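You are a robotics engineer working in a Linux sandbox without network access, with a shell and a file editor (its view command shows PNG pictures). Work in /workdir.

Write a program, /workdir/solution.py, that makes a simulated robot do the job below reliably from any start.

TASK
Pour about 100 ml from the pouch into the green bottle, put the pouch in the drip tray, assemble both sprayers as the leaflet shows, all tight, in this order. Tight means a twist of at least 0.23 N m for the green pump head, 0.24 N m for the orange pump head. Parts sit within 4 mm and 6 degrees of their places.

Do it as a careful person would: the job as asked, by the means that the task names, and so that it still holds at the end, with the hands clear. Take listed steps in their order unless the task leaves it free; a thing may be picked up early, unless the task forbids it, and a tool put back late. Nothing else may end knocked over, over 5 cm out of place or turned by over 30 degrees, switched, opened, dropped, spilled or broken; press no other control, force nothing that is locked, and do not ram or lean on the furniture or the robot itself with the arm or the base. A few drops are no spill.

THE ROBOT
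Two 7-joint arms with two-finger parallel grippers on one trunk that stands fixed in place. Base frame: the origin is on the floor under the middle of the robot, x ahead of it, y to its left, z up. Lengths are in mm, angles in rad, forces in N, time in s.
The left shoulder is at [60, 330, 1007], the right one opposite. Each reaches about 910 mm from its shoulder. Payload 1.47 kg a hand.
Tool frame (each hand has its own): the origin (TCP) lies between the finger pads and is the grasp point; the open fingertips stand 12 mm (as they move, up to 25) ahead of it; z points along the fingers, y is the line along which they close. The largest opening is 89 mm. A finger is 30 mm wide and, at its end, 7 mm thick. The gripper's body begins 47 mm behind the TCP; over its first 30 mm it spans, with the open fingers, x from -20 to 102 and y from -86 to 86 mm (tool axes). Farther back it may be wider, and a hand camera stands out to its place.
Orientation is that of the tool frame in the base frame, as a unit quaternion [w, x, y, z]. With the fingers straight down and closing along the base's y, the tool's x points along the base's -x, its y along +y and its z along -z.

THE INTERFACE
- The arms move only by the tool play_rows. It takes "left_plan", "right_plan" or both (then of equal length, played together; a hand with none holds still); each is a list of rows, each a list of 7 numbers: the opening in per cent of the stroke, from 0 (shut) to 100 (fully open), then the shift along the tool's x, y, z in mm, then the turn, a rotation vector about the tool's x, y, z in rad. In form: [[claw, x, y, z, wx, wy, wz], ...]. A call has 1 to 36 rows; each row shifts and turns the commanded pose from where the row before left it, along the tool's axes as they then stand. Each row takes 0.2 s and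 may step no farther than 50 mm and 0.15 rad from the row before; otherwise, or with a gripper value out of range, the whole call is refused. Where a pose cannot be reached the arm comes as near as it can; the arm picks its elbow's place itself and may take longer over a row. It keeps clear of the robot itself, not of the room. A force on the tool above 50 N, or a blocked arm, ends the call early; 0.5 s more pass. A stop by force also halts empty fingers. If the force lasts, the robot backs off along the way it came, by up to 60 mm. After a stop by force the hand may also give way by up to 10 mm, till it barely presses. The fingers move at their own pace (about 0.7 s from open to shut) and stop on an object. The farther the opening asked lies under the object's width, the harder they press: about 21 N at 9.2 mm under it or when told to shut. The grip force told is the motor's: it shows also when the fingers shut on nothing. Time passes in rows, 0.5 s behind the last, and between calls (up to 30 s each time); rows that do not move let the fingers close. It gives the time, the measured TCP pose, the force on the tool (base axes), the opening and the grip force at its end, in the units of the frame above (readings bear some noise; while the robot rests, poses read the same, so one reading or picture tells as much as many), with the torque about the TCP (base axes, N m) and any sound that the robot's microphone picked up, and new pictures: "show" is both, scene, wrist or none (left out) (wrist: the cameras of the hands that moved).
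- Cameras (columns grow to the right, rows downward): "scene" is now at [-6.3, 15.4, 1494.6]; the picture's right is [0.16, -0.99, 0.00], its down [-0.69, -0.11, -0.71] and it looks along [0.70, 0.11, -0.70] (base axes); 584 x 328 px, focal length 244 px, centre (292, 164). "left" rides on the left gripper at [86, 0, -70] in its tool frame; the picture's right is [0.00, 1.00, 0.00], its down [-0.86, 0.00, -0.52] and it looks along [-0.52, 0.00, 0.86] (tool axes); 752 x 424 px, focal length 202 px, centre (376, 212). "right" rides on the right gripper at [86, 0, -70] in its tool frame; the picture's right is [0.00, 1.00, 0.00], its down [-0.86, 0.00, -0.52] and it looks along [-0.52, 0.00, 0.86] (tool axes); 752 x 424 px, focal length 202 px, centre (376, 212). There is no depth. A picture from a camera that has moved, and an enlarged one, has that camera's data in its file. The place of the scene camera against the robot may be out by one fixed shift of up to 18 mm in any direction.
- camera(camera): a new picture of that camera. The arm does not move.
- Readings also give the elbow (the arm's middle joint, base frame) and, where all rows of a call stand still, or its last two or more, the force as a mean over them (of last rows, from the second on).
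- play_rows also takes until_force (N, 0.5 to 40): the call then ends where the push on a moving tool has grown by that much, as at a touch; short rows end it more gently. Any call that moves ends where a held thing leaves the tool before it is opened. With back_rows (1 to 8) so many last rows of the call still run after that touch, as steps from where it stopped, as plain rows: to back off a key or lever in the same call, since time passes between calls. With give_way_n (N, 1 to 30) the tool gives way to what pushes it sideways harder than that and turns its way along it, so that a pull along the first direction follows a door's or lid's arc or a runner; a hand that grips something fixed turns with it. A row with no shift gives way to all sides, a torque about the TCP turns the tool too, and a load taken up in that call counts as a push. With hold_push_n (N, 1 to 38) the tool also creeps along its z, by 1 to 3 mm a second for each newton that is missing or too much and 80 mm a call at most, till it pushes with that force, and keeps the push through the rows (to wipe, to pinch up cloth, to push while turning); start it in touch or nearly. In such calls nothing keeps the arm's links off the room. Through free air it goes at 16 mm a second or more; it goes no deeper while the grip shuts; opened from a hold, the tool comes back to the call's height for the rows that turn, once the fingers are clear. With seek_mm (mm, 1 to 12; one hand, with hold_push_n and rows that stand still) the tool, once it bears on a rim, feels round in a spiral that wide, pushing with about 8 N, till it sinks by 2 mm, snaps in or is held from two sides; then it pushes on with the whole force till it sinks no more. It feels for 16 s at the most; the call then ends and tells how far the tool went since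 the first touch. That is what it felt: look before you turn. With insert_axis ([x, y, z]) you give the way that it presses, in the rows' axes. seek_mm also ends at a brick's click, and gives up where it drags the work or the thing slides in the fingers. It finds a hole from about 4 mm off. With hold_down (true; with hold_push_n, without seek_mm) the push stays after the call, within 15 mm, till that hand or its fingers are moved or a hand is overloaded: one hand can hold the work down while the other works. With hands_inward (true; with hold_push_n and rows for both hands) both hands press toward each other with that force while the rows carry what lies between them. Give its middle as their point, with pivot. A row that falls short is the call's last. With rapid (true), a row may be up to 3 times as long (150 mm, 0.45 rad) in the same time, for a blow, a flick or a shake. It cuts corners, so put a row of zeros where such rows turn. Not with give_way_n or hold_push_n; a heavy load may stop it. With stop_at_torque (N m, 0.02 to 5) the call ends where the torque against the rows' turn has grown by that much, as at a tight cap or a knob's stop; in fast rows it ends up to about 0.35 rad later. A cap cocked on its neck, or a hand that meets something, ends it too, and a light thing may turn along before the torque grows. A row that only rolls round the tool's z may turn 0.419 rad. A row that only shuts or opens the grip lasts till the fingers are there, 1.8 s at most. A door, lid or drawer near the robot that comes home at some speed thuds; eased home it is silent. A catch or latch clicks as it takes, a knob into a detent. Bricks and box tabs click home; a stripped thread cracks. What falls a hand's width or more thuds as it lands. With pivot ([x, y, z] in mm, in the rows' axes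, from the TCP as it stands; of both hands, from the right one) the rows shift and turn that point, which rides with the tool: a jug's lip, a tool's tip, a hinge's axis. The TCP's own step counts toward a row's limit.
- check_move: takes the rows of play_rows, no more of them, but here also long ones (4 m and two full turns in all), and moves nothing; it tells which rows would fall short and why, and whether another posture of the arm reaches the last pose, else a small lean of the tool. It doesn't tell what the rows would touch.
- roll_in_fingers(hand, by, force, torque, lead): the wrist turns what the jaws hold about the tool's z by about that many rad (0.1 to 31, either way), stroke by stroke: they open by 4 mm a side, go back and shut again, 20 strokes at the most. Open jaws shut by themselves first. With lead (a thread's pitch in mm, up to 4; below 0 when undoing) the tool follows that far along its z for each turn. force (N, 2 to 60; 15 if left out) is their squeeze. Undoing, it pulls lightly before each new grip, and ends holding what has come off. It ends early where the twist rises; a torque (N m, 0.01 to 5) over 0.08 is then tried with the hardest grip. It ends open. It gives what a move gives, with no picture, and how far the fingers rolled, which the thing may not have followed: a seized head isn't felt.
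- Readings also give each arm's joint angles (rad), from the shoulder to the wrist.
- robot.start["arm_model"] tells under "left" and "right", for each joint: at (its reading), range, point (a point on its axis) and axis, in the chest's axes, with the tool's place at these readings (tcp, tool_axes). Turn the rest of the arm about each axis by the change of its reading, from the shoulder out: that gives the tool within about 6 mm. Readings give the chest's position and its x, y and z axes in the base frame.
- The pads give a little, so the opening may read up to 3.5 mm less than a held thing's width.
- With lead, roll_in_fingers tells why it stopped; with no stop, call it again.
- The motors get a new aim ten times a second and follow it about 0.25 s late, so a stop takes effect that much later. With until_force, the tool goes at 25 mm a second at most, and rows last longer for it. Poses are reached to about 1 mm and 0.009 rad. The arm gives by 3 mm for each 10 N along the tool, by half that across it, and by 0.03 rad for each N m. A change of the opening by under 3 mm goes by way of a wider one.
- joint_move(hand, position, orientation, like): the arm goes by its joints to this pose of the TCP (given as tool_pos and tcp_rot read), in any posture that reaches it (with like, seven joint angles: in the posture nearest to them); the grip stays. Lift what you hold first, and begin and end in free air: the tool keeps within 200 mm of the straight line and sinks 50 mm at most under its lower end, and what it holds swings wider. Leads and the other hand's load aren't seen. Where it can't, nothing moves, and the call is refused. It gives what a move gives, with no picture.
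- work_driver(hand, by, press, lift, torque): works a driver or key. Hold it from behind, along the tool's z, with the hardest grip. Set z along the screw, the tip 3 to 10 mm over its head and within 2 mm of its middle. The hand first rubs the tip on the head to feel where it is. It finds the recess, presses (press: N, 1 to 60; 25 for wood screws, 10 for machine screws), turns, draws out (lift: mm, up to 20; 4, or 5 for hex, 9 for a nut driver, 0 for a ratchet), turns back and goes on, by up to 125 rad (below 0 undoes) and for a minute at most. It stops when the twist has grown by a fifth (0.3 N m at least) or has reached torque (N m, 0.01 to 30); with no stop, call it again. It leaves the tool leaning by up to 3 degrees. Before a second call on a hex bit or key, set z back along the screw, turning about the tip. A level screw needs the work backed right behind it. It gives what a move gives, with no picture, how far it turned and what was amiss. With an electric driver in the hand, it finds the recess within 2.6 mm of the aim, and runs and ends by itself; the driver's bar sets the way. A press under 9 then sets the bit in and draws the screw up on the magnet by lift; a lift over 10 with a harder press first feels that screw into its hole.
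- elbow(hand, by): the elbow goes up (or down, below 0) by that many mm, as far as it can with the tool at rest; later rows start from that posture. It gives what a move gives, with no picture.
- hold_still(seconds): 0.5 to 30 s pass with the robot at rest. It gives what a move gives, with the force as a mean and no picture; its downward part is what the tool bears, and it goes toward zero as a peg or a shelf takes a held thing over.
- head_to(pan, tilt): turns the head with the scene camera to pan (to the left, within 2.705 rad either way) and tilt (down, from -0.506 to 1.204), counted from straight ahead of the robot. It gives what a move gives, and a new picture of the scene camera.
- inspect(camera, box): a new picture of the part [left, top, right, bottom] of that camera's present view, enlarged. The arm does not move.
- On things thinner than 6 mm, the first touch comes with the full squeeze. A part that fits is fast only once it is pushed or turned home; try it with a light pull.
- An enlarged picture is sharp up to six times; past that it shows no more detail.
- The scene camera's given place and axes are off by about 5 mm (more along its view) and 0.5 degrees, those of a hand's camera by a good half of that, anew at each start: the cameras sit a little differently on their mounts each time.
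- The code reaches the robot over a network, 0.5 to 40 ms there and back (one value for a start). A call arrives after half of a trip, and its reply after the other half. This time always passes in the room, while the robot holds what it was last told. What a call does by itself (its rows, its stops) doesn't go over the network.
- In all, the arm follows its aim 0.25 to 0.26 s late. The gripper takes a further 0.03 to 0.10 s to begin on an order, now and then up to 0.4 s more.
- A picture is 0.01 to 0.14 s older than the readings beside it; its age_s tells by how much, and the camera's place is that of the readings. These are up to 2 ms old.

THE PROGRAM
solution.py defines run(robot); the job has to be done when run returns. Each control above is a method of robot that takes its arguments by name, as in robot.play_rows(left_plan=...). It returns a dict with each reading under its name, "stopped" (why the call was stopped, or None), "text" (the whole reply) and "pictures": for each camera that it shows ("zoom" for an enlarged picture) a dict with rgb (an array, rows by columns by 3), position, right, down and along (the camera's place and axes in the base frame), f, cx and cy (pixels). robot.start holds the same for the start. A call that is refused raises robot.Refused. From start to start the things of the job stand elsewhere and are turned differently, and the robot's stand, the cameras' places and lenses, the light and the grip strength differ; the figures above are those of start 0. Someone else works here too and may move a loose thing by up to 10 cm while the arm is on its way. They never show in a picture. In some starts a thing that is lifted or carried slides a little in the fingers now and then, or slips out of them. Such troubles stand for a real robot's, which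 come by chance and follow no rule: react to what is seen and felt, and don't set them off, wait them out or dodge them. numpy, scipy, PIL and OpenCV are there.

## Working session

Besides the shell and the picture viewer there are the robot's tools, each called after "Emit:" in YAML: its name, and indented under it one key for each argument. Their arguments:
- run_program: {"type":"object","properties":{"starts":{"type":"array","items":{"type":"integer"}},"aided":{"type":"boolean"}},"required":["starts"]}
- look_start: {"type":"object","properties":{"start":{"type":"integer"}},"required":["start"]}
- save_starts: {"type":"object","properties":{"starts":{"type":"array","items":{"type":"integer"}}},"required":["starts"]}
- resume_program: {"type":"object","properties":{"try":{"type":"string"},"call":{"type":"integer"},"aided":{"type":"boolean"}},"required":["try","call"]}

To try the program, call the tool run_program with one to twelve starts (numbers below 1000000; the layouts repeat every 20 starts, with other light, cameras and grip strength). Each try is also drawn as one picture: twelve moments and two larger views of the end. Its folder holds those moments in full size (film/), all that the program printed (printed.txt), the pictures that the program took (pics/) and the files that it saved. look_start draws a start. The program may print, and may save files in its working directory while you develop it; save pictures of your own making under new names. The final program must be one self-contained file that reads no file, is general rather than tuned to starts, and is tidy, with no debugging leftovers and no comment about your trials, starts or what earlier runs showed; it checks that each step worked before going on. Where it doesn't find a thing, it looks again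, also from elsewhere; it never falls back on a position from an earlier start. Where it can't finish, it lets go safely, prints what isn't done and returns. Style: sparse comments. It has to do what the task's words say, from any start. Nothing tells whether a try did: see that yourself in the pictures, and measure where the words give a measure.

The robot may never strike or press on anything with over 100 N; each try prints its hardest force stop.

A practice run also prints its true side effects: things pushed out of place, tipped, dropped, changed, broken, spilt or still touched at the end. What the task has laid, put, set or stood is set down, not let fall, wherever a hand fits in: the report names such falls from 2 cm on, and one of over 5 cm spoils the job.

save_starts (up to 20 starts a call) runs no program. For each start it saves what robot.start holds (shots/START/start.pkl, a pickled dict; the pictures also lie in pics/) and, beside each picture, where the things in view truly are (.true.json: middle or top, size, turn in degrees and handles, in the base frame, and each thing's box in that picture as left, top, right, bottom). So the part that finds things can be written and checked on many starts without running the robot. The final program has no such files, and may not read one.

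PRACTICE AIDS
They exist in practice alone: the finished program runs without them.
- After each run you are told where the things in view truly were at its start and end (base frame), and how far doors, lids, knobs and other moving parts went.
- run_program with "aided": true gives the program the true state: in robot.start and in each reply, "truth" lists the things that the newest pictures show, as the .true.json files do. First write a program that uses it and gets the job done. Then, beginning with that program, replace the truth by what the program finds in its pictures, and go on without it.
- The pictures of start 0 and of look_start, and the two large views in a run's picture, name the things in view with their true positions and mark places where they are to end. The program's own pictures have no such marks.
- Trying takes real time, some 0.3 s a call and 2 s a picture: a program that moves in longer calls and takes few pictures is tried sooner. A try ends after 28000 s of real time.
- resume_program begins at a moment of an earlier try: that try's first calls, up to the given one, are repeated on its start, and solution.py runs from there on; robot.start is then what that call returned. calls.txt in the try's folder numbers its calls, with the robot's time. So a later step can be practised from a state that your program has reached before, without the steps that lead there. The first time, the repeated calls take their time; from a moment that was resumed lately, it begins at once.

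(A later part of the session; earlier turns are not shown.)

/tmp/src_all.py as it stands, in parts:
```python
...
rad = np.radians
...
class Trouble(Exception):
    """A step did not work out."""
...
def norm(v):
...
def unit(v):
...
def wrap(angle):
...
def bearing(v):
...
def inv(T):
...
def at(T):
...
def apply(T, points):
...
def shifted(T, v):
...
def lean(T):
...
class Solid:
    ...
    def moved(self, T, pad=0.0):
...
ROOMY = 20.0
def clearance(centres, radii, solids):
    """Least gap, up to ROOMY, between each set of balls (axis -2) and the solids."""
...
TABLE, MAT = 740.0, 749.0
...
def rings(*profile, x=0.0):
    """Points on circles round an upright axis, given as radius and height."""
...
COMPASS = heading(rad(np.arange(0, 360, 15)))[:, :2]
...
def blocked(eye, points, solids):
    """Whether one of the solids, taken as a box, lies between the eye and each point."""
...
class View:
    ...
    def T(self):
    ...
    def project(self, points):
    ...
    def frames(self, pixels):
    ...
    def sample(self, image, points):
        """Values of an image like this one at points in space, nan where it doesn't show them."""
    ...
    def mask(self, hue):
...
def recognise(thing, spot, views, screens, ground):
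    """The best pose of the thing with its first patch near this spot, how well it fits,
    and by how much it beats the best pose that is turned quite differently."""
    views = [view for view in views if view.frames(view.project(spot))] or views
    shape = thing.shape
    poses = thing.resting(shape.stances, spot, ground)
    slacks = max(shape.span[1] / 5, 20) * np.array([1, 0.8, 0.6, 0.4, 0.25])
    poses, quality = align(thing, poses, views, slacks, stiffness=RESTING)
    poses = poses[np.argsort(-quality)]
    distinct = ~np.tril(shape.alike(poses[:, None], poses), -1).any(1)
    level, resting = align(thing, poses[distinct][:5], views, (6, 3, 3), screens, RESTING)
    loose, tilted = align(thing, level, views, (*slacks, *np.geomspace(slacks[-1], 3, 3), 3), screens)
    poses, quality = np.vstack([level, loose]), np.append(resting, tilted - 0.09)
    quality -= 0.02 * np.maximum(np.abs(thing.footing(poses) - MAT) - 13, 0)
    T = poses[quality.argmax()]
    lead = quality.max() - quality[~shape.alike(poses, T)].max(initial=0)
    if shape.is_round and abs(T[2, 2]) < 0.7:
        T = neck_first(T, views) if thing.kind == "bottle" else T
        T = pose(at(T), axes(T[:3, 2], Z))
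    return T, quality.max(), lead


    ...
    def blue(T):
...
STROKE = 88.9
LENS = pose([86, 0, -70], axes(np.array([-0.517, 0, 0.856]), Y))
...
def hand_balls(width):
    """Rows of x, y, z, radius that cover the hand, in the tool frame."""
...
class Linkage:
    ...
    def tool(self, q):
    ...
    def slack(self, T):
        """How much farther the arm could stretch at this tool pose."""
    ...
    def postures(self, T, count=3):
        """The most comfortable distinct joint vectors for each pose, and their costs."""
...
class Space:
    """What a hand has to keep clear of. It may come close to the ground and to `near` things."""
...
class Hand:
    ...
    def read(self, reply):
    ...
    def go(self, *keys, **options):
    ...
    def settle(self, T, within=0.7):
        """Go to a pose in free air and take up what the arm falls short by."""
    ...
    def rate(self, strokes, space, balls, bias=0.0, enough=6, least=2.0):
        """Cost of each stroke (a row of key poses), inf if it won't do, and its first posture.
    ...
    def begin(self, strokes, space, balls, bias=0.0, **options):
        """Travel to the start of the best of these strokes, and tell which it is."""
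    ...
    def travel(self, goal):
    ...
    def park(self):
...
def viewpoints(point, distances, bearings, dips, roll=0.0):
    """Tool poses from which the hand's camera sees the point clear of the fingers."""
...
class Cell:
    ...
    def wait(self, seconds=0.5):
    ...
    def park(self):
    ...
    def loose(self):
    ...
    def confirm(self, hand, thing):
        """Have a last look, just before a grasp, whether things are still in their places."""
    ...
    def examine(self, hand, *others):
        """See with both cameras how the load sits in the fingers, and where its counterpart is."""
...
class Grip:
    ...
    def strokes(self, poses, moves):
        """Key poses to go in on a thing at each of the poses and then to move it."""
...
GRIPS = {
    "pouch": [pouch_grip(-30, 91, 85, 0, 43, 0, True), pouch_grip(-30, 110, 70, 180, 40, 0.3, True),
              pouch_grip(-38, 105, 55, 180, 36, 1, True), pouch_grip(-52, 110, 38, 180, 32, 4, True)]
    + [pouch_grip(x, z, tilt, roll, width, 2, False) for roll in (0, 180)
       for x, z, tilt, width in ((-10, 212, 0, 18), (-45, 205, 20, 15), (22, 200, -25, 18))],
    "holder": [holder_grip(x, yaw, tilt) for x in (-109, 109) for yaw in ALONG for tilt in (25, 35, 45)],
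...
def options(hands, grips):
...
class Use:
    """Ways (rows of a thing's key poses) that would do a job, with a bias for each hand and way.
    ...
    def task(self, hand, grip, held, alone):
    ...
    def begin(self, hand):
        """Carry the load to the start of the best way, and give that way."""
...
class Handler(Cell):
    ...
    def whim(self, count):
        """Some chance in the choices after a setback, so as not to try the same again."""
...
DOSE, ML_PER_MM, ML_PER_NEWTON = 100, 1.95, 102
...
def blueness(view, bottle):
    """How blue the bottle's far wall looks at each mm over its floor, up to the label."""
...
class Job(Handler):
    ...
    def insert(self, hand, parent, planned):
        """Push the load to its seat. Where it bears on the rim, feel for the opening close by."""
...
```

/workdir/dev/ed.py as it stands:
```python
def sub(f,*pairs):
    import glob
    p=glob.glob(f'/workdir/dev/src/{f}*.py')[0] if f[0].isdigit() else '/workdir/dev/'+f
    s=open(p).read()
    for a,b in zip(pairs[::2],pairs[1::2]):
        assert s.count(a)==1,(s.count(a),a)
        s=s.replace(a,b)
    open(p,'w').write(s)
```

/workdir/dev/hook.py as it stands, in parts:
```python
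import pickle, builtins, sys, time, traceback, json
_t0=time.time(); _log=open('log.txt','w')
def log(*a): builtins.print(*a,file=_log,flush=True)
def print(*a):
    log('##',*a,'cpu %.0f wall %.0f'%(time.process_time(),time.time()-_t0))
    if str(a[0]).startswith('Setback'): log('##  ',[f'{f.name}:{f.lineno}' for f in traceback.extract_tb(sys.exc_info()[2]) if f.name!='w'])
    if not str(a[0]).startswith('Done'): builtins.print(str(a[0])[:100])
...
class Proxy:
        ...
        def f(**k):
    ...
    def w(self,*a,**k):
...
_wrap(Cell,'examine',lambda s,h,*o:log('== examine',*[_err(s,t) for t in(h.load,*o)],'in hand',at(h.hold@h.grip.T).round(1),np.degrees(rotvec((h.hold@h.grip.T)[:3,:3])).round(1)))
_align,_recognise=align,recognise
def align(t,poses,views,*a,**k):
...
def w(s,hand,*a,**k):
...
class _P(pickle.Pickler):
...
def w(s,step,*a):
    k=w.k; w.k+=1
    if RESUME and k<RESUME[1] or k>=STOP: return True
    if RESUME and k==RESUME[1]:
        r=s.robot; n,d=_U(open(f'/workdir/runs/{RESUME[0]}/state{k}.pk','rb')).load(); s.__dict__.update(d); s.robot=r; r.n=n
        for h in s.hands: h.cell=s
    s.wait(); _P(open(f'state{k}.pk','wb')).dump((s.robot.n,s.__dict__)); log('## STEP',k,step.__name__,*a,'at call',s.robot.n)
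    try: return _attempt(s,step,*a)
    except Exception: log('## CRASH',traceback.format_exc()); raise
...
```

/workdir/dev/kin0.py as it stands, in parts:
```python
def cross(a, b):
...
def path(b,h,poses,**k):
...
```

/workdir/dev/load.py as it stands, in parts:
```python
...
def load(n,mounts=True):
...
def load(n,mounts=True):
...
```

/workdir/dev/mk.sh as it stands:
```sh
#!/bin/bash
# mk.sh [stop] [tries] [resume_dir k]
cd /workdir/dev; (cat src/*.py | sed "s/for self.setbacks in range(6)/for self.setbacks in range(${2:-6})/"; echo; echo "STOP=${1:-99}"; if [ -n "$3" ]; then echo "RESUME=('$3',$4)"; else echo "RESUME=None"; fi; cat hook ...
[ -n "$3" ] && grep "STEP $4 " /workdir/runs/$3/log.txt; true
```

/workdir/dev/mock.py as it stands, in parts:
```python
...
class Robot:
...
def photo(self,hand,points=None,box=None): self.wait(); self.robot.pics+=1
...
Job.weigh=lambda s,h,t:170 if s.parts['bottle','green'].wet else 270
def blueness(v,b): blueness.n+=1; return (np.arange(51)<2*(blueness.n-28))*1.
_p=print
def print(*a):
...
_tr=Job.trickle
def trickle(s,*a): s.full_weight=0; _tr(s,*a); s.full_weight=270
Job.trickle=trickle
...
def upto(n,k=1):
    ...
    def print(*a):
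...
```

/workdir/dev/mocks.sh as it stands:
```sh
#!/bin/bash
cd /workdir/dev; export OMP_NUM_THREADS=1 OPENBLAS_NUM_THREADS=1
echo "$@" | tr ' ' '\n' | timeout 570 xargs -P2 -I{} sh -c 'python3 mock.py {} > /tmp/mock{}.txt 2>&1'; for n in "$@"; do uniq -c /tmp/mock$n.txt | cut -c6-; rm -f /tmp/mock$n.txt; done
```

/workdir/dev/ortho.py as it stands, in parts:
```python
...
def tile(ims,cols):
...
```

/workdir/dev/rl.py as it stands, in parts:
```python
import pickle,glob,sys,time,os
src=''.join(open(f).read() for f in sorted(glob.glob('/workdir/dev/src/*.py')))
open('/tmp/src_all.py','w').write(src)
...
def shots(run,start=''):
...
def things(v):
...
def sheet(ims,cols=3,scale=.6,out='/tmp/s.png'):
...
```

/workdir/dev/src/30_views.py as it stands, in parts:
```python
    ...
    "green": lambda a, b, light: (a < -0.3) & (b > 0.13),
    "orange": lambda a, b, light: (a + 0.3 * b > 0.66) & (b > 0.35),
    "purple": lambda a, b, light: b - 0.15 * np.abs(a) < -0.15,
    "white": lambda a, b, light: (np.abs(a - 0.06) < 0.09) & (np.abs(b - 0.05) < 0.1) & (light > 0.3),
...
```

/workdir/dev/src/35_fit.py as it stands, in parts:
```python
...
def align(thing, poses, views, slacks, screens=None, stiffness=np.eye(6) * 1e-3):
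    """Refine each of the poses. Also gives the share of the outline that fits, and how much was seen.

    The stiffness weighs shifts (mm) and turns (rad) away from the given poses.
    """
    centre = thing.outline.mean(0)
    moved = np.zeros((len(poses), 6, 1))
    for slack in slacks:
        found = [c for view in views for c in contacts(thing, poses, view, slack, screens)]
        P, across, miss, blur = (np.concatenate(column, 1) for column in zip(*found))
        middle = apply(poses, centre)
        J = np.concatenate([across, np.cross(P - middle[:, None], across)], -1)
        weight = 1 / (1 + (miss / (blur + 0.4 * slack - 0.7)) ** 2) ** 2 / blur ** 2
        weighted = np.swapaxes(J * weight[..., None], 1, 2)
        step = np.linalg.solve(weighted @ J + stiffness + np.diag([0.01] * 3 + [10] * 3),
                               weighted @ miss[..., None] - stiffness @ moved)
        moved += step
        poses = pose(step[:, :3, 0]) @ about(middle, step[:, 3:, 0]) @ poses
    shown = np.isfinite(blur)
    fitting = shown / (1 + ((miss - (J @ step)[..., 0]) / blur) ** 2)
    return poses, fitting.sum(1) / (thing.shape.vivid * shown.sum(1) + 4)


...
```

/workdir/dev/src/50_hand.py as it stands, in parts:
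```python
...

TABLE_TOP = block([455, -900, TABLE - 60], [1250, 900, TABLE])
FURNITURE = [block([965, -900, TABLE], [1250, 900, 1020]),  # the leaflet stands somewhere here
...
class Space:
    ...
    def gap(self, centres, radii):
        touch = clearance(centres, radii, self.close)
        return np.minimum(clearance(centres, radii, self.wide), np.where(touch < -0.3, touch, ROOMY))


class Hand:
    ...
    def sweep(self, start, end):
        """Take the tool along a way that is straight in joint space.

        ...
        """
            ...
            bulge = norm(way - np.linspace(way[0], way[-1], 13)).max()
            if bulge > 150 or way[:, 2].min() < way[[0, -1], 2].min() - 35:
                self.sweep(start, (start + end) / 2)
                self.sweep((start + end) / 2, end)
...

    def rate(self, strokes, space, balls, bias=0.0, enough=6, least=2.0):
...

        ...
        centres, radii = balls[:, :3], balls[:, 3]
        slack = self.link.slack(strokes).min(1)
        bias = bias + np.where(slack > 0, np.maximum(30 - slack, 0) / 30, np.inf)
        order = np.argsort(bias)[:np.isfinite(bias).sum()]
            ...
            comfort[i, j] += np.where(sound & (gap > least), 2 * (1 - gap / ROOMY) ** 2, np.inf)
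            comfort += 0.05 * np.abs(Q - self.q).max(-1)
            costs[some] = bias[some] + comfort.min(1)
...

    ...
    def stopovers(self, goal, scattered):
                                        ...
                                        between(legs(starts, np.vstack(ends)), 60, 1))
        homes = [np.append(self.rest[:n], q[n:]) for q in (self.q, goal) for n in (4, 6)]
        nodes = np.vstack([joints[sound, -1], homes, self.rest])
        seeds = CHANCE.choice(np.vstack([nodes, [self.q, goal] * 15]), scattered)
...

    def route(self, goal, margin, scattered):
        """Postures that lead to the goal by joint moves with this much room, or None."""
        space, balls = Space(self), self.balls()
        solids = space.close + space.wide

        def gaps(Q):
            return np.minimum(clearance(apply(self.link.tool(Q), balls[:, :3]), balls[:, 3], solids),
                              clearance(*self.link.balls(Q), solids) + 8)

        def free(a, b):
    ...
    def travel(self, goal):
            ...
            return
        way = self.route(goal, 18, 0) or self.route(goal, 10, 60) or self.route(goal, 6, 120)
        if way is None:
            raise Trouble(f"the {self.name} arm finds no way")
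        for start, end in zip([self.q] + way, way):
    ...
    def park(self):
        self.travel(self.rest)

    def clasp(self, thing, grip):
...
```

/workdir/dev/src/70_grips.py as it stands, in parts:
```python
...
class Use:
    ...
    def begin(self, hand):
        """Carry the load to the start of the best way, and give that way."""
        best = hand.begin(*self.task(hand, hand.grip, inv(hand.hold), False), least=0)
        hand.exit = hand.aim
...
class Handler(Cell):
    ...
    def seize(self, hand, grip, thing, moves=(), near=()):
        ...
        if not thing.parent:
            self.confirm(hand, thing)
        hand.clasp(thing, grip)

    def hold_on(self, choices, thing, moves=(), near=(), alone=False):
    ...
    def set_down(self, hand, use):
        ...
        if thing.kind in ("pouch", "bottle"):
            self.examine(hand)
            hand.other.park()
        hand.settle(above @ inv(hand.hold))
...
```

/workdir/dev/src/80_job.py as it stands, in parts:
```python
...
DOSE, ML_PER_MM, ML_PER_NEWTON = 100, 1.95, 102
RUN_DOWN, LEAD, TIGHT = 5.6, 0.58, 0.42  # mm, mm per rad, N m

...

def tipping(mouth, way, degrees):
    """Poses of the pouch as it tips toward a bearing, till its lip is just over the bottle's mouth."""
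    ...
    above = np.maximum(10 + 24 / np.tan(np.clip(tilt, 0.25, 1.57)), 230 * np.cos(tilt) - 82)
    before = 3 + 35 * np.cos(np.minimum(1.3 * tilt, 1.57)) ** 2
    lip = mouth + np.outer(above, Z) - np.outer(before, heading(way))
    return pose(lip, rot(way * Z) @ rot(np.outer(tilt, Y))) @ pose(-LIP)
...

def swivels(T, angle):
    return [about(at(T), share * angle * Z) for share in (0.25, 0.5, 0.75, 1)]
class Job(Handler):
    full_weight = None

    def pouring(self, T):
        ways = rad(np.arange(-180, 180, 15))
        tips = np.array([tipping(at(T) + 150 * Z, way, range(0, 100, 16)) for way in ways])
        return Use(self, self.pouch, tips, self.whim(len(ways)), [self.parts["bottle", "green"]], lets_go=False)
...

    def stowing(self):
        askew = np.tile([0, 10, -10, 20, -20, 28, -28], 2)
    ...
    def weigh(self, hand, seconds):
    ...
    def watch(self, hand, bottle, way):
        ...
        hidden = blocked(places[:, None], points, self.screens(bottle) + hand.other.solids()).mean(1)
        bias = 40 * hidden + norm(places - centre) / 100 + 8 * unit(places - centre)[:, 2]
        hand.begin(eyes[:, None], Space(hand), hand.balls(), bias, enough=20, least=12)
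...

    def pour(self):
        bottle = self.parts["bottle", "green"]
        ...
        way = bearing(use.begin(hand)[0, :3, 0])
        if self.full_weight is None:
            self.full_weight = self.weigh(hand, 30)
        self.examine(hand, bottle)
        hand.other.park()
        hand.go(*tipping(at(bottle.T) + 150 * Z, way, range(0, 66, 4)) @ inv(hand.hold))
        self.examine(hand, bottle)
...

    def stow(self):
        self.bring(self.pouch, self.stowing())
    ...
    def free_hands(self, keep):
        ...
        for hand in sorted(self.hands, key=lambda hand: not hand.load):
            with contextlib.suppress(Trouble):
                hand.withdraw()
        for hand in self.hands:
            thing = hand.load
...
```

View /tmp/s.png

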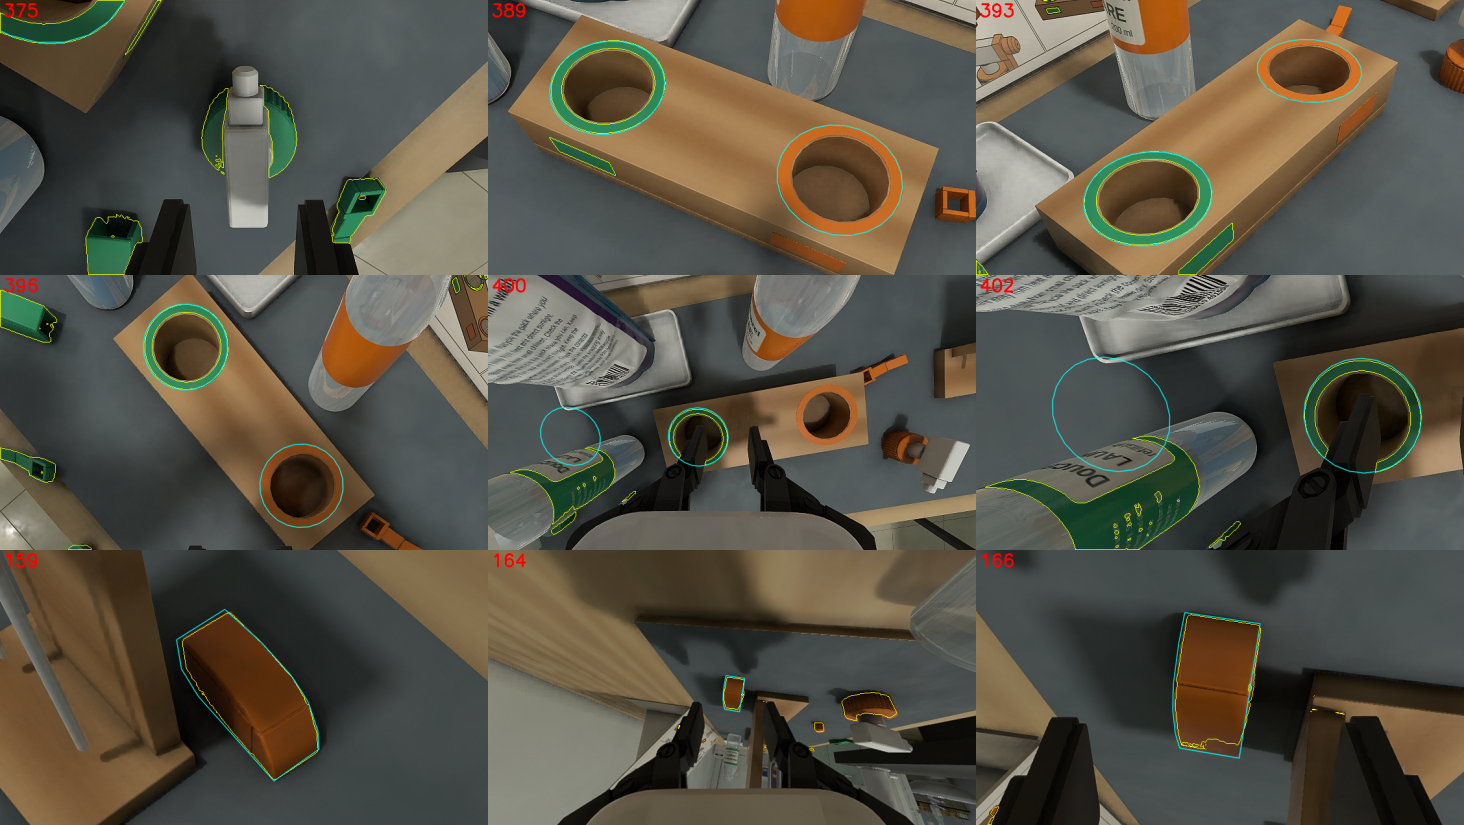

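```bash
cd /workdir; for s in 11 18; do grep -E 'weigh|== examine|== confirm pouch' runs/046_start$s/log.txt | sed 's/  */ /g; s/ R \[.*//' | cut -c1-210; done; grep -h 'jaws<clasp' runs/046_start{7,11,18}/log.txt | awk '{printf "%s ",$NF}'; cat > dev/t_lv.py <<'E'
from rl import *
import re
ims=[]
for a in sys.argv[1:]:
    run,s=map(int,a.split(':')); V=shots(run,s); L=open(glob.glob(f'/workdir/runs/{run:03d}_start{s}/log.txt')[0]).read()
    ns=[int(n) for n in re.findall(r'#(\d+) pic \w+ photo<look',L)]; b=things(V[ns[0]])['green bottle']; e=blueness(V[ns[0]],b)
    print(s,[int(ML_PER_MM*np.argmax(np.append(0,np.nancumsum(blueness(V[n],b)-e-0.08)))) for n in ns],at(V[ns[0]].T)-at(b.T)); print((100*(blueness(V[ns[-1]],b)-e)).round().astype(int)[::2])
    for n in(ns[0],ns[-20],ns[-10],ns[-1]):
        v=V[n]; im=v.rgb.copy(); x=int(v.project(at(b.T)+60*Z)[0]); im=np.roll(im,376-x,1)[:,376-95:376+95]; ims.append(im[::-1,::-1] if v.T[2,1]>0 else im)
sheet(ims,8,1)
E
cd dev; python3 t_lv.py 46:11 46:18
```

```text
== confirm pouch err [-0.2 -1.4 0.4 -1. 0. ] tilt 0 age 0
== examine pouch err [-0.7 -0.1 -0.7 -0.4 -0.7] tilt 1 age 0 in hand [-0.4 -1.1 1.7] [-0.1 0.1 -0.4]
== confirm pouch err [-0.5 0.6 0.9 1.9 0.6] tilt 0 age 0
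#149 t=260 weigh<pour<attempt ~31.2 L [604.8 284.3 921.2] F[-0.01 -0.02 -2.72] Tz0.02 w36.1
== examine pouch err [-0.3 0.3 0.2 1.7 -0.3] tilt 1 age 0 green bottle err [-0.3 -0.6 0. 0. 0. ] tilt 0 age 0 in hand [-0.3 0. 1.4] [ 0.4 -0.2 -0.3]
== examine pouch err [ 0.5 -1.2 0.1 3. -0.5] tilt 64 age 0 green bottle err [-0.2 -1. 0. 0. 0. ] tilt 0 age 0 in hand [-0.9 0.6 1.6] [ 0.2 -0.4 0.2]
#303 t=411 weigh<pour<attempt ~38.6 L [605.0 285.1 922.3] F[-0.02 0.05 -1.71] Tz0.01 w36.1
== examine pouch err [ 0.9 -0.4 0.9 1.1 -0.6] tilt 1 age 0 in hand [-1. 1.6 1.6] [0.2 0.2 0.3]
== confirm pouch err [-1.1 -0.8 0.4 0.7 0. ] tilt 0 age 0
== examine pouch err [-0.3 0.4 0.1 -0.3 -0.5] tilt 1 age 0 in hand [-0.7 0.1 -0.3] [0.3 0. 0. ]
== confirm pouch err [-2.3 -1.3 0.4 -0.7 0. ] tilt 0 age 0
#141 t=259 weigh<pour<attempt ~29.7 L [678.3 351.3 927.1] F[-0.01 -0.04 -2.67] Tz-0.02 w38.0
== examine pouch err [-0. 1.4 1.4 0. -2.3] tilt 3 age 0 green bottle err [-0.9 -0.5 0. 0. 0. ] tilt 0 age 0 in hand [ 0.4 -0.1 0.9] [-0. 0.5 0. ]
== examine pouch err [ 0.6 -0.5 0.2 0. 0.4] tilt 63 age 0 green bottle err [-1.2 -0.1 0. 0. 0. ] tilt 0 age 0 in hand [0.7 0.3 0.4] [-0.2 0.2 0.5]
#289 t=418 weigh<pour<attempt ~36.9 L [676.8 352.3 926.7] F[0.0 0.03 -1.84] Tz0.02 w38.0
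== examine pouch err [-0. -0.6 0.7 0.2 -0.2] tilt 1 age 0 green bottle err [-1. -0.5 0. 0. 0. ] tilt 0 age 0 in hand [1.1 0.2 1.1] [-0.1 -0.6 0.2]
== examine pouch err [ 0.9 -0.6 0.3 0.1 0.5] tilt 63 age 0 green bottle err [-1.2 -0.3 0. 0. 0. ] tilt 0 age 0 in hand [1.1 0.7 0.4] [-0.2 -0.9 0.6]
#316 t=490 weigh<pour<attempt ~32.6 L [677.2 372.2 954.7] F[0.02 0.02 -1.83] Tz0.05 w38.0
#319 t=528 weigh<pour<attempt ~31.6 L [677.8 351.0 927.8] F[-0.01 -0.05 -1.83] Tz-0.02 w38.0
== examine pouch err [ 0.7 0.6 0.4 -0.2 0.5] tilt 0 age 0 in hand [1.2 1.3 0.2] [-0.4 -1.2 1. ]
w23.4 w38.4 w17.6 w36.1 w63.8 w19.8 w18.9 w18.1 w38.0 w15.6 11 [0, 0, 0, 0, 0, 3, 3, 1, 5, 3, 5, 7, 7, 7, 7, 7, 15, 31, 19, 33, 33, 33, 33, 33, 23, 31, 37, 40, 40, 52, 52, 50, 52, 50, 50, 50, 62, 66, 66, 70, 70, 70, 70, 70, 70, 70, 74, 81, 87] [-193.51  -48.51   47.48]
[46 47 48 48 47 49 52 53 54 56 57 58 58 58 64 69 57 55 55 54 55 55 17  1  0  1]
18 [0, 0, 0, 0, 0, 0, 0, 0, 0, 0, 1, 1, 0, 3, 3, 3, 3, 21, 21, 21, 21, 21, 21, 21, 21, 21, 21, 21, 21, 21, 21, 21, 21, 21, 21, 33, 48, 56, 66, 74, 81] [-197.11  -32.27   42.87]
[45 46 49 50 50 50 50 51 53 57 60 72 73 63 61 59 58 58 59 59 49  0  0  0  0  1]
```

View /tmp/s.png

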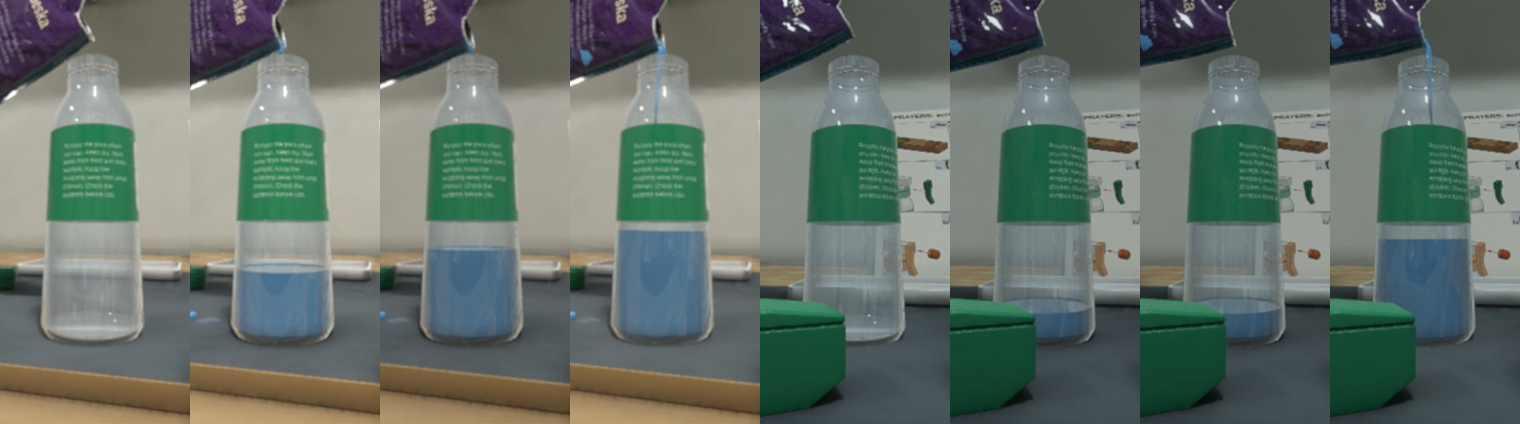

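```bash
cd /workdir/dev; cat > /tmp/a.py <<'E'
import sys; sys.path.insert(0,'/workdir/dev')
from rl import *
import re
V=shots(46,11); L=open('/workdir/runs/046_start11/log.txt').read()
ns=[int(n) for n in re.findall(r'#(\d+) pic \w+ photo<look',L)]; b=things(V[ns[0]])['green bottle']
ims=[]
for k in (4,5,6,8,10,13,16,17,19,26):
    v=V[ns[k]]; im=v.rgb.copy(); x=int(v.project(at(b.T)+60*Z)[0]); im=np.roll(im,376-x,1)[::-1,::-1][:,376-230:376+60].copy(); cv2.putText(im,f"{k} {np.degrees(lean(v.s['T']['pouch'])):.1f}",(5,250),0,.8,(255,0,0),2); ims.append(im)
v=next(V[n] for n in sorted(V) if n>345 and V[n].frames(V[n].project(at(b.T))) and unit(at(V[n].T)-at(b.T))[2]>.95); m=v.project(at(b.T)); k=1.5*norm(at(v.T)-at(b.T))/v.f
ims[0]=cv2.warpAffine(v.rgb,np.array([[k,0,175-k*m[0]],[0,k,210-k*m[1]]]),(290,424))
sheet(ims,5,.9)
V=shots(46,18); L=open('/workdir/runs/046_start18/log.txt').read()
print([round(np.degrees(lean(V[int(n)].s['T']['pouch'])),1).item() for n in re.findall(r'#(\d+) pic \w+ photo<look',L)])
E
python3 /tmp/a.py
```

```text
[65.9, 71.9, 72.3, 72.6, 72.9, 73.5, 74.0, 74.3, 74.9, 75.2, 75.7, 76.0, 76.4, 76.7, 77.1, 77.4, 77.4, 77.9, 77.9, 77.9, 77.9, 78.3, 78.7, 79.0, 79.7, 80.0, 80.3, 80.6, 81.1, 81.5, 81.7, 82.4, 82.7, 83.1, 83.4, 84.1, 84.1, 84.1, 84.1, 84.1, 84.1]
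```

View /tmp/s.png

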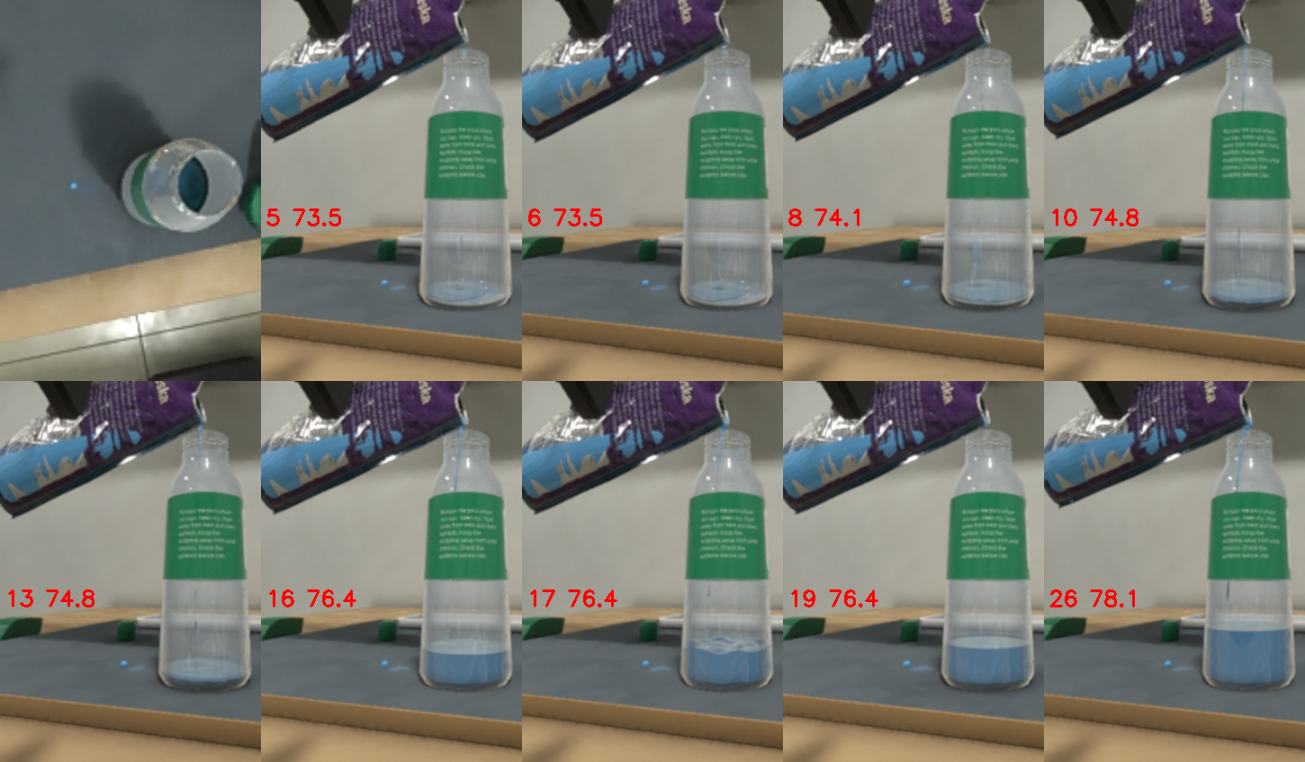

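```bash
cd /workdir/dev; python3 - <<'E'
from ed import sub
sub('30','''    "purple":''','''    "blue": lambda a, b, light: (a < -0.1) & (b < -0.05),
    "purple":''','''(a + 0.3 * b > 0.66) & (b > 0.35),''','''(a + 0.3 * b > 0.66) & (b > 0.35) | (a > 0.36) & (b > 0.12) & (a > b + 0.08),''')
sub('35','''    return poses, fitting.sum(1) / (thing.shape.vivid * shown.sum(1) + 4)''','''    due = np.maximum(shown.sum(1), 0.85 * shown.sum(1).max())
    return poses, fitting.sum(1) / (thing.shape.vivid * due + 4)''')
sub('50','''        return np.minimum(clearance(centres, radii, self.wide), np.where(touch < -0.3, touch, ROOMY))''',
'''        return np.minimum(clearance(centres, radii, self.wide), np.where(touch < -0.3, touch + 2.3, ROOMY))''',
'''TABLE_TOP =''','''NEAREST = 310  # the tool stays this far ahead of the trunk
TABLE_TOP =''',
'''        slack = self.link.slack(strokes).min(1)
''','''        slack = np.minimum(self.link.slack(strokes), strokes[..., 0, 3] - NEAREST).min(1)
''','''comfort += 0.05 * np.abs''','''comfort += (0.4 if self.load else 0.1) * np.abs''',
'''            if bulge > 150 or way[:, 2].min() < way[[0, -1], 2].min() - 35:
''','''            hasty = self.load and norm(np.diff(way, axis=0)).sum() > 300
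            if hasty or bulge > 150 or way[:, 2].min() < way[[0, -1], 2].min() - 35:
''',
'''    def route(self, goal, margin, scattered):
        """Postures that lead to the goal by joint moves with this much room, or None."""
        space, balls = Space(self), self.balls()
        solids = space.close + space.wide

        def gaps(Q):
            return np.minimum(clearance(apply(self.link.tool(Q), balls[:, :3]), balls[:, 3], solids),
                              clearance(*self.link.balls(Q), solids) + 8)
''','''    def route(self, goal, margin, scattered, low):
        """Postures that lead to the goal by joint moves with this much room, or None.

        A low route keeps the tool close over the table.
        """
        space, balls = Space(self), self.balls()
        solids = space.close + space.wide
        nearest, highest = (490, 90 + max(self.T[2, 3], self.link.tool(goal)[2, 3], 900)) if low else (NEAREST, 2000)

        def gaps(Q):
            T = self.link.tool(Q)
            return np.min([clearance(apply(T, balls[:, :3]), balls[:, 3], solids), T[:, 0, 3] - nearest,
                           clearance(*self.link.balls(Q), solids) + 8, highest - T[:, 2, 3]], 0)
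''','''        way = self.route(goal, 18, 0) or self.route(goal, 10, 60) or self.route(goal, 6, 120)
        if way is None:
''','''        ways = (self.route(goal, margin, scattered, low) for low in ([True, False] if self.load else [False])
                for margin, scattered in ((18, 0), (10, 60), (6, 120)))
        way = next(filter(None, ways), None)
        if way is None:
''','''        homes = [np.append''','''        direct = np.array([shifted(T[0], share * (at(T[-1]) - at(T[0])) + up * Z) for up in (30, 120)
                           for share in (0.2, 0.5, 0.8)])
        direct[:, :3, :3] = np.tile(T[1:4, :3, :3], (2, 1, 1))
        midway, comfort = self.link.postures(direct)
        homes = [np.append''','''[joints[sound, -1], homes, self.rest]''','''[joints[sound, -1], midway[np.isfinite(comfort)], homes, self.rest]''',
'''        self.travel(self.rest)
''','''        if not self.grip:
            self.travel(self.rest)
''')
sub('70','''            self.confirm(hand, thing)
''','''            self.confirm(hand, thing)
            hand.other.park()
''','''        best = hand.begin(*self.task(''','''        hand.other.park()
        best = hand.begin(*self.task(''','''            self.examine(hand)
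''','''            with contextlib.suppress(Trouble):
                self.examine(hand)
''')
s=open('src/80_job.py').read()
a,b=s.index('def blueness'),s.index('def swivels')
s=s[:a]+'''def filling(view, bottle):
    """How many ml the bottle holds, from how high its far wall shows blue. The label hides more than 100."""
    ahead = unit((at(bottle.T) - at(view.T)) * (X + Y))
    depths = np.arange(1, 52, 0.5)
    points = (at(bottle.T) + 20 * ahead + np.outer(np.arange(-14, 14, 0.5), np.cross(Z, ahead))
              + np.outer(depths + 2, Z)[:, None])
    wet = ndimage.median_filter((view.sample(view.mask("blue"), points) > 0).mean(1), 7) > 0.55
    return ML_PER_MM * depths[wet].max(initial=0)


'''+s[b:]
a,b=s.index('    def trickle'),s.index('    def pour(')
s=s[:a]+'''    def level(self, hand, bottle):
        return filling(self.photo(hand, apply(bottle.T, rings((26, 0), (26, 160)))), bottle)

    def trickle(self, hand, bottle, way):
        """Tip the pouch bit by bit until it runs, and back when the bottle has its dose."""
        def tip_to(*degrees):
            hand.go(*tipping(bottle.T, way, degrees) @ inv(hand.hold))

        levels, losses = [self.level(hand.other, bottle)] * 3, []
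        try:
            tip_to(*np.arange(DRY_TILT, self.tilt, 1), self.tilt)
            while self.tilt < 98:
                levels.append(self.level(hand.other, bottle))
                losses.append(self.full_weight + hand.force[2] * ML_PER_NEWTON)
                flow = np.clip((levels[-1] - levels[-3]) / 2, 0, 10)
                if levels[-1] + 0.6 * flow > DOSE - 6 or sum(losses[-8:]) / 8 > DOSE + 10:
                    break
                if flow < 1.5:
                    self.tilt += 0.6
                    tip_to(self.tilt)
        finally:
            tip_to(*np.arange(self.tilt - 3, DRY_TILT, -3), DRY_TILT)
            self.tilt -= 3

'''+s[b:]
a,b=s.index('        if self.full_weight is None:'),s.index('    def stow(')
s=s[:a]+'''        if not bottle.wet:
            self.full_weight = self.weigh(hand, 25)
        self.examine(hand, bottle)
        hand.other.park()
        hand.go(*tipping(bottle.T, way, range(0, DRY_TILT, 4)) @ inv(hand.hold))
        self.examine(hand, bottle)
        hand.settle(tipping(bottle.T, way, [DRY_TILT])[0] @ inv(hand.hold))
        self.watch(hand.other, bottle, way)
        bottle.wet = True
        for _ in range(4):
            seen = self.level(hand.other, bottle)
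            weighed = self.full_weight - self.weigh(hand, 25) if self.tilt != DRY_TILT else 0
            if seen > DOSE - 12 or weighed > DOSE - 6:
                break
            self.trickle(hand, bottle, way)
            self.wait(2)
        else:
            raise Trouble("too little has run into the bottle")
        print(f"Poured {seen:.0f} ml by the level and {weighed:.0f} ml by the weight.")
        hand.other.park()
        hand.go(*tipping(bottle.T, way, range(DRY_TILT, -1, -4)) @ inv(hand.hold))
        hand.exit = None

'''+s[b:]
open('src/80_job.py','w').write(s)
sub('80','def tipping(mouth, way','def tipping(bottle, way','before = 3 + 35','before = 38','lip = mouth + np.outer(above, Z)','lip = at(bottle) + np.outer(150 + above, Z)','tipping(at(T) + 150 * Z, way, range(0, 100','tipping(T, way, range(0, 100',
'    full_weight = None\n','    full_weight, tilt = None, DRY_TILT\n','RUN_DOWN, LEAD, TIGHT =','DRY_TILT = 64  # degrees; nothing runs out of the pouch yet\nRUN_DOWN, LEAD, TIGHT =',
'8 * unit(places - centre)[:, 2]','40 * unit(places - centre)[:, 2]')
sub('hook.py',"_align,_recognise=align","""_filling=filling
def filling(*a):
    r=_filling(*a); log('   level %.0f'%r); return r
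_align,_recognise=align""","""if f.name!='w'])""","""if f.name!='w']); _P(open(f'setback{_job[0].robot.n}.pk','wb')).dump((0,_job[0].__dict__))""","    k=w.k; w.k+=1\n","    k=w.k; w.k+=1; _job[:]=[s]\n","_t0=time.time();","_job=[]; _t0=time.time();")
sub('mock.py',"def blueness(v,b): blueness.n+=1; return (np.arange(51)<2*(blueness.n-28))*1.","""def blueness(v,b): blueness.n+=1; return max(0,4*(blueness.n-28))
filling=blueness
_w=Job.watch
def watch(s,h,b,w): _w(s,h,b,w); s.robot.moved.append('eye%.0f'%(at(h.T@LENS)[2]-MAT))
Job.watch=watch
_ro=Hand.route
def route(s,g,m,sc,low):
    r=_ro(s,g,m,sc,low)
    if r and s.load and not low: s.cell.robot.moved.append(f'HIGH:{s.load.kind}')
    return r
Hand.route=route""")
E
python3 - <<'E'
import re
s=open('/workdir/dev/t_lv.py').read()
s=s.replace('; e=blueness(V[ns[0]],b)','').replace('photo<look','photo<(?:look|level)')
s=re.sub(r'    print\(s,.*\n','    print(s,[int(filling(V[n],b)) for n in ns],at(V[ns[0]].T)-at(b.T))\n',s)
open('/workdir/dev/t_lv.py','w').write(s)
E
python3 t_lv.py 46:11 46:18; export OMP_NUM_THREADS=1; (python3 t_s2.py 46:0 46:3 46:7 & python3 t_s2.py 46:10 46:11 46:18; wait); ./mocks.sh 0 3 5 8 9 10
```

```text
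11 [0, 0, 0, 0, 0, 0, 0, 0, 0, 0, 0, 0, 0, 0, 0, 0, 11, 14, 17, 17, 17, 17, 17, 17, 22, 30, 37, 40, 40, 41, 41, 40, 40, 40, 40, 48, 58, 64, 65, 68, 67, 67, 66, 67, 67, 67, 73, 79, 86] [-193.51  -48.51   47.48]
18 [0, 0, 0, 0, 0, 0, 0, 0, 0, 0, 0, 0, 0, 0, 0, 0, 0, 6, 6, 6, 6, 6, 6, 6, 6, 6, 6, 6, 6, 5, 5, 5, 5, 5, 5, 23, 39, 51, 63, 73, 80] [-197.11  -32.27   42.87]
46:0 20 15s  | green bottle q0.60/0.30 e2 y0 l7 | orange bottle q0.48/0.23 e1 y0 l0 | green nozzle q0.84/0.00 e2 y0 l90 | orange nozzle q0.84/0.35 e1 y0 l90
46:3 20 17s  | green bottle q0.48/0.21 e1 y0 l0 | green nozzle q0.85/0.00 e2 y0 l90 | orange nozzle q0.77/0.30 e2 y0 l90
46:7 20 19s  | pouch q0.61/0.00 e6 y1 l1 | green nozzle q0.84/0.00 e1 y0 l180 | orange nozzle q0.85/0.43 e1 y0 l90
46:10 20 17s 
46:11 20 18s 2nd tour | green bottle q0.48/0.21 e0 y0 l0 | orange bottle q0.40/0.32 e99 y0 l0 | green nozzle q0.83/0.00 e1 y0 l180
46:18 20 20s  | green trigger q0.59/0.00 e1 y0 l8
 3 Setback: the right arm has no room or reach.
 1 == 0: calls 1094 t 2026 pics 273 uns 0 cpu 43 pouch>[590 429] eye45 pouch>[800 300] orange head>[ 560 -270] holder>[575  40] green hood>[590 370] green trigger>[ 680 -109] orange trigger>[ 680 -109]
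 1    UNSOUND right ['go', 'withdraw', 'let_go', 'swivel'] [0.01, 0.39, 0.51, 1.5, -0.2, 1.31, -2.99]
 1 == 3: calls 1058 t 1924 pics 266 uns 1 cpu 39 green bottle>[605  93] eye45 pouch>[815 302] green bottle>[650 273] orange head>[560 373] orange nozzle>[ 575 -267] holder>[605 -20] green trigger>[636 432] orange trigger>[559 312] orange head>[ 695 -127]
 1 == 5: calls 1037 t 1910 pics 260 uns 0 cpu 51 pouch>[665 131] eye45 pouch>[800 200] green bottle>[ 560 -370] green head>[605 290] green nozzle>[ 710 -230] green trigger>[ 561 -209] holder>[635   0] green head>[560 -10] orange head>[560 -10]
 1 == 8: calls 978 t 1779 pics 245 uns 0 cpu 39 green bottle>[635  50] eye45 pouch>[800 200] green bottle>[620 310] holder>[575   0] HIGH:trigger
 1 == 9: calls 963 t 1757 pics 240 uns 0 cpu 57 eye45 pouch>[800 300] orange trigger>[619 329] holder>[575  20] green hood>[665 408] green nozzle>[605 268] HIGH:nozzle
 1 == 10: calls 1110 t 2058 pics 268 uns 0 cpu 64 orange hood>[ 605 -200] green bottle>[680 220] pouch>[589  81] eye45 pouch>[800 250] green head>[ 560 -300] holder>[605 -20] green trigger>[ 561 -419] green head>[590 180] green nozzle>[ 695 -160]
```

```bash
cd /workdir/dev; python3 - <<'E'
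from ed import sub
sub('35','''    due = np.maximum(shown.sum(1), 0.85 * shown.sum(1).max())
    return poses, fitting.sum(1) / (thing.shape.vivid * due + 4)''','''    fitting, shown = np.reshape([fitting, shown], (2, len(poses), len(views), -1, len(COMPASS))).sum((2, 4))
    return poses, (fitting / (thing.shape.vivid * shown + 4)).mean(1)''',
'''    T = poses[quality.argmax()]''','''    quality -= 0.03 * (lean(poses) > 0.7)
    T = poses[quality.argmax()]''')
E
cat > /tmp/d.py <<'E'
import sys; sys.path.insert(0,'/workdir/dev')
from mock import *
from builtins import print
j,F=upto(int(sys.argv[1]))
if 'hold_on' in F:
    t=F['hold_on']; print(t.costs,t.thing,t.thing.T,[(h.T,h.q) for h in j.hands if h.load],[(str(x),at(x.T)) for x in j.loose() if norm(at(x.T)-at(t.thing.T))<250])
E
python3 /tmp/d.py 0 & python3 t_s2.py 46:11 46:3; wait
```

```text
Setback: the right arm has no room or reach. ['attempt:1992', 'pour:1728', 'watch:79', 'watch:1685', 'begin:968']
46:11 20 19s  | green nozzle q0.80/0.00 e1 y0 l180
46:3 20 15s  | green nozzle q0.82/0.00 e2 y0 l90 | orange nozzle q0.74/0.27 e2 y0 l90
```

```bash
cd /workdir/dev; python3 - <<'E'
from ed import sub
s=open('src/80_job.py').read()
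a,b=s.index('    def watch('),s.index('    def level(')
s=s[:a]+s[b:]
a,b=s.index('    def pouring('),s.index('    def stowing(')
s=s[:a]+'''    def watching(self, hand, T, alone):
        """Ways to bring the camera down to where it sees the level in a bottle at this pose edge on."""
        eyes = viewpoints(at(T) + 45 * Z, (200, 260, 340, 440), range(-180, 180, 10), (0, 4), np.pi)
        places, bottle = at(eyes @ LENS), self.parts["bottle", "green"]
        screens = self.screens(bottle, self.pouch) if alone else self.screens(bottle) + hand.other.solids()
        hidden = blocked(places[:, None], at(T) + rings((15, 30), (15, 50))[::4], screens).any(1)
        bias = np.where(hidden, np.inf, norm(places - at(T)) / 200 + (places[:, 2] - T[2, 3] - 55) / 10)
        return eyes[:, None], Space(hand, skip=[bottle, self.pouch] * alone, alone=alone), hand_balls(STROKE), bias

    def pouring(self, T):
        ways = rad(np.arange(-180, 180, 15))
        tips = np.array([tipping(T, way, range(0, 100, 16)) for way in ways])
        use = Use(self, self.pouch, tips, self.whim(len(ways)), [self.parts["bottle", "green"]], lets_go=False)
        for hand in self.hands:
            eyes, *rest = self.watching(hand.other, T, True)
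            apart = np.abs(wrap(bearing(at(T) - at(eyes @ LENS)) - ways)) > 1.1
            costs = hand.other.rate(eyes, *rest, enough=np.inf, least=12)[0]
            use.bias[hand] += np.where(apart, costs[:, None] / 4, np.inf).min(0)
        return use

    def can_pour(self, T):
        use = self.pouring(T)
        return any(use.costs(*choice).min() < 7 + self.setbacks for choice in options(self.hands, GRIPS["pouch"][:3]))

'''+s[b:]
open('src/80_job.py','w').write(s)
sub('80','        self.watch(hand.other, bottle, way)\n','        hand.other.begin(*self.watching(hand.other, bottle.T, False), enough=20, least=10)\n')
s=open('mock.py').read(); a,b=s.index('_w=Job.watch'),s.index('_ro=Hand'); open('mock.py','w').write(s[:a]+s[b:])
E
./mocks.sh 0 13 14 15 16 19; ./mk.sh 99 3
```

```text
 1 == 0: calls 991 t 1802 pics 247 uns 0 cpu 26 pouch>[800 300] orange head>[ 560 -270] holder>[575  40] green hood>[590 370] green trigger>[ 680 -109] orange trigger>[ 680 -109]
 1 Setback: the left arm finds no way.
 1 == 13: calls 1122 t 2092 pics 270 uns 0 cpu 58 pouch>[620  91] pouch>[769 197] green head>[605 270] orange nozzle>[ 560 -370] holder>[635 -20] green head>[ 560 -190] orange head>[590 190] green nozzle>[560 170] orange trigger>[559 171] orange hood>[560 170]
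 1 == 14: calls 951 t 1738 pics 238 uns 0 cpu 49 pouch>[800 300] green trigger>[621 271] holder>[605 -40] orange head>[560 130] HIGH:hood orange hood>[560 150]
 1 == 15: calls 888 t 1587 pics 230 uns 0 cpu 30 pouch>[850 300] green trigger>[590 269] holder>[575   0]
 1 == 16: calls 859 t 1538 pics 227 uns 0 cpu 33 pouch>[800 300] green nozzle>[ 575 -290] orange nozzle>[665 230] holder>[605 -40]
 1 Setback: the left arm finds no way.
 1 == 19: calls 986 t 1792 pics 253 uns 0 cpu 41 green bottle>[ 590 -110] pouch>[800 300] green bottle>[ 575 -290] orange bottle>[605 270] holder>[620 -40] HIGH:trigger orange trigger>[666 150]
```

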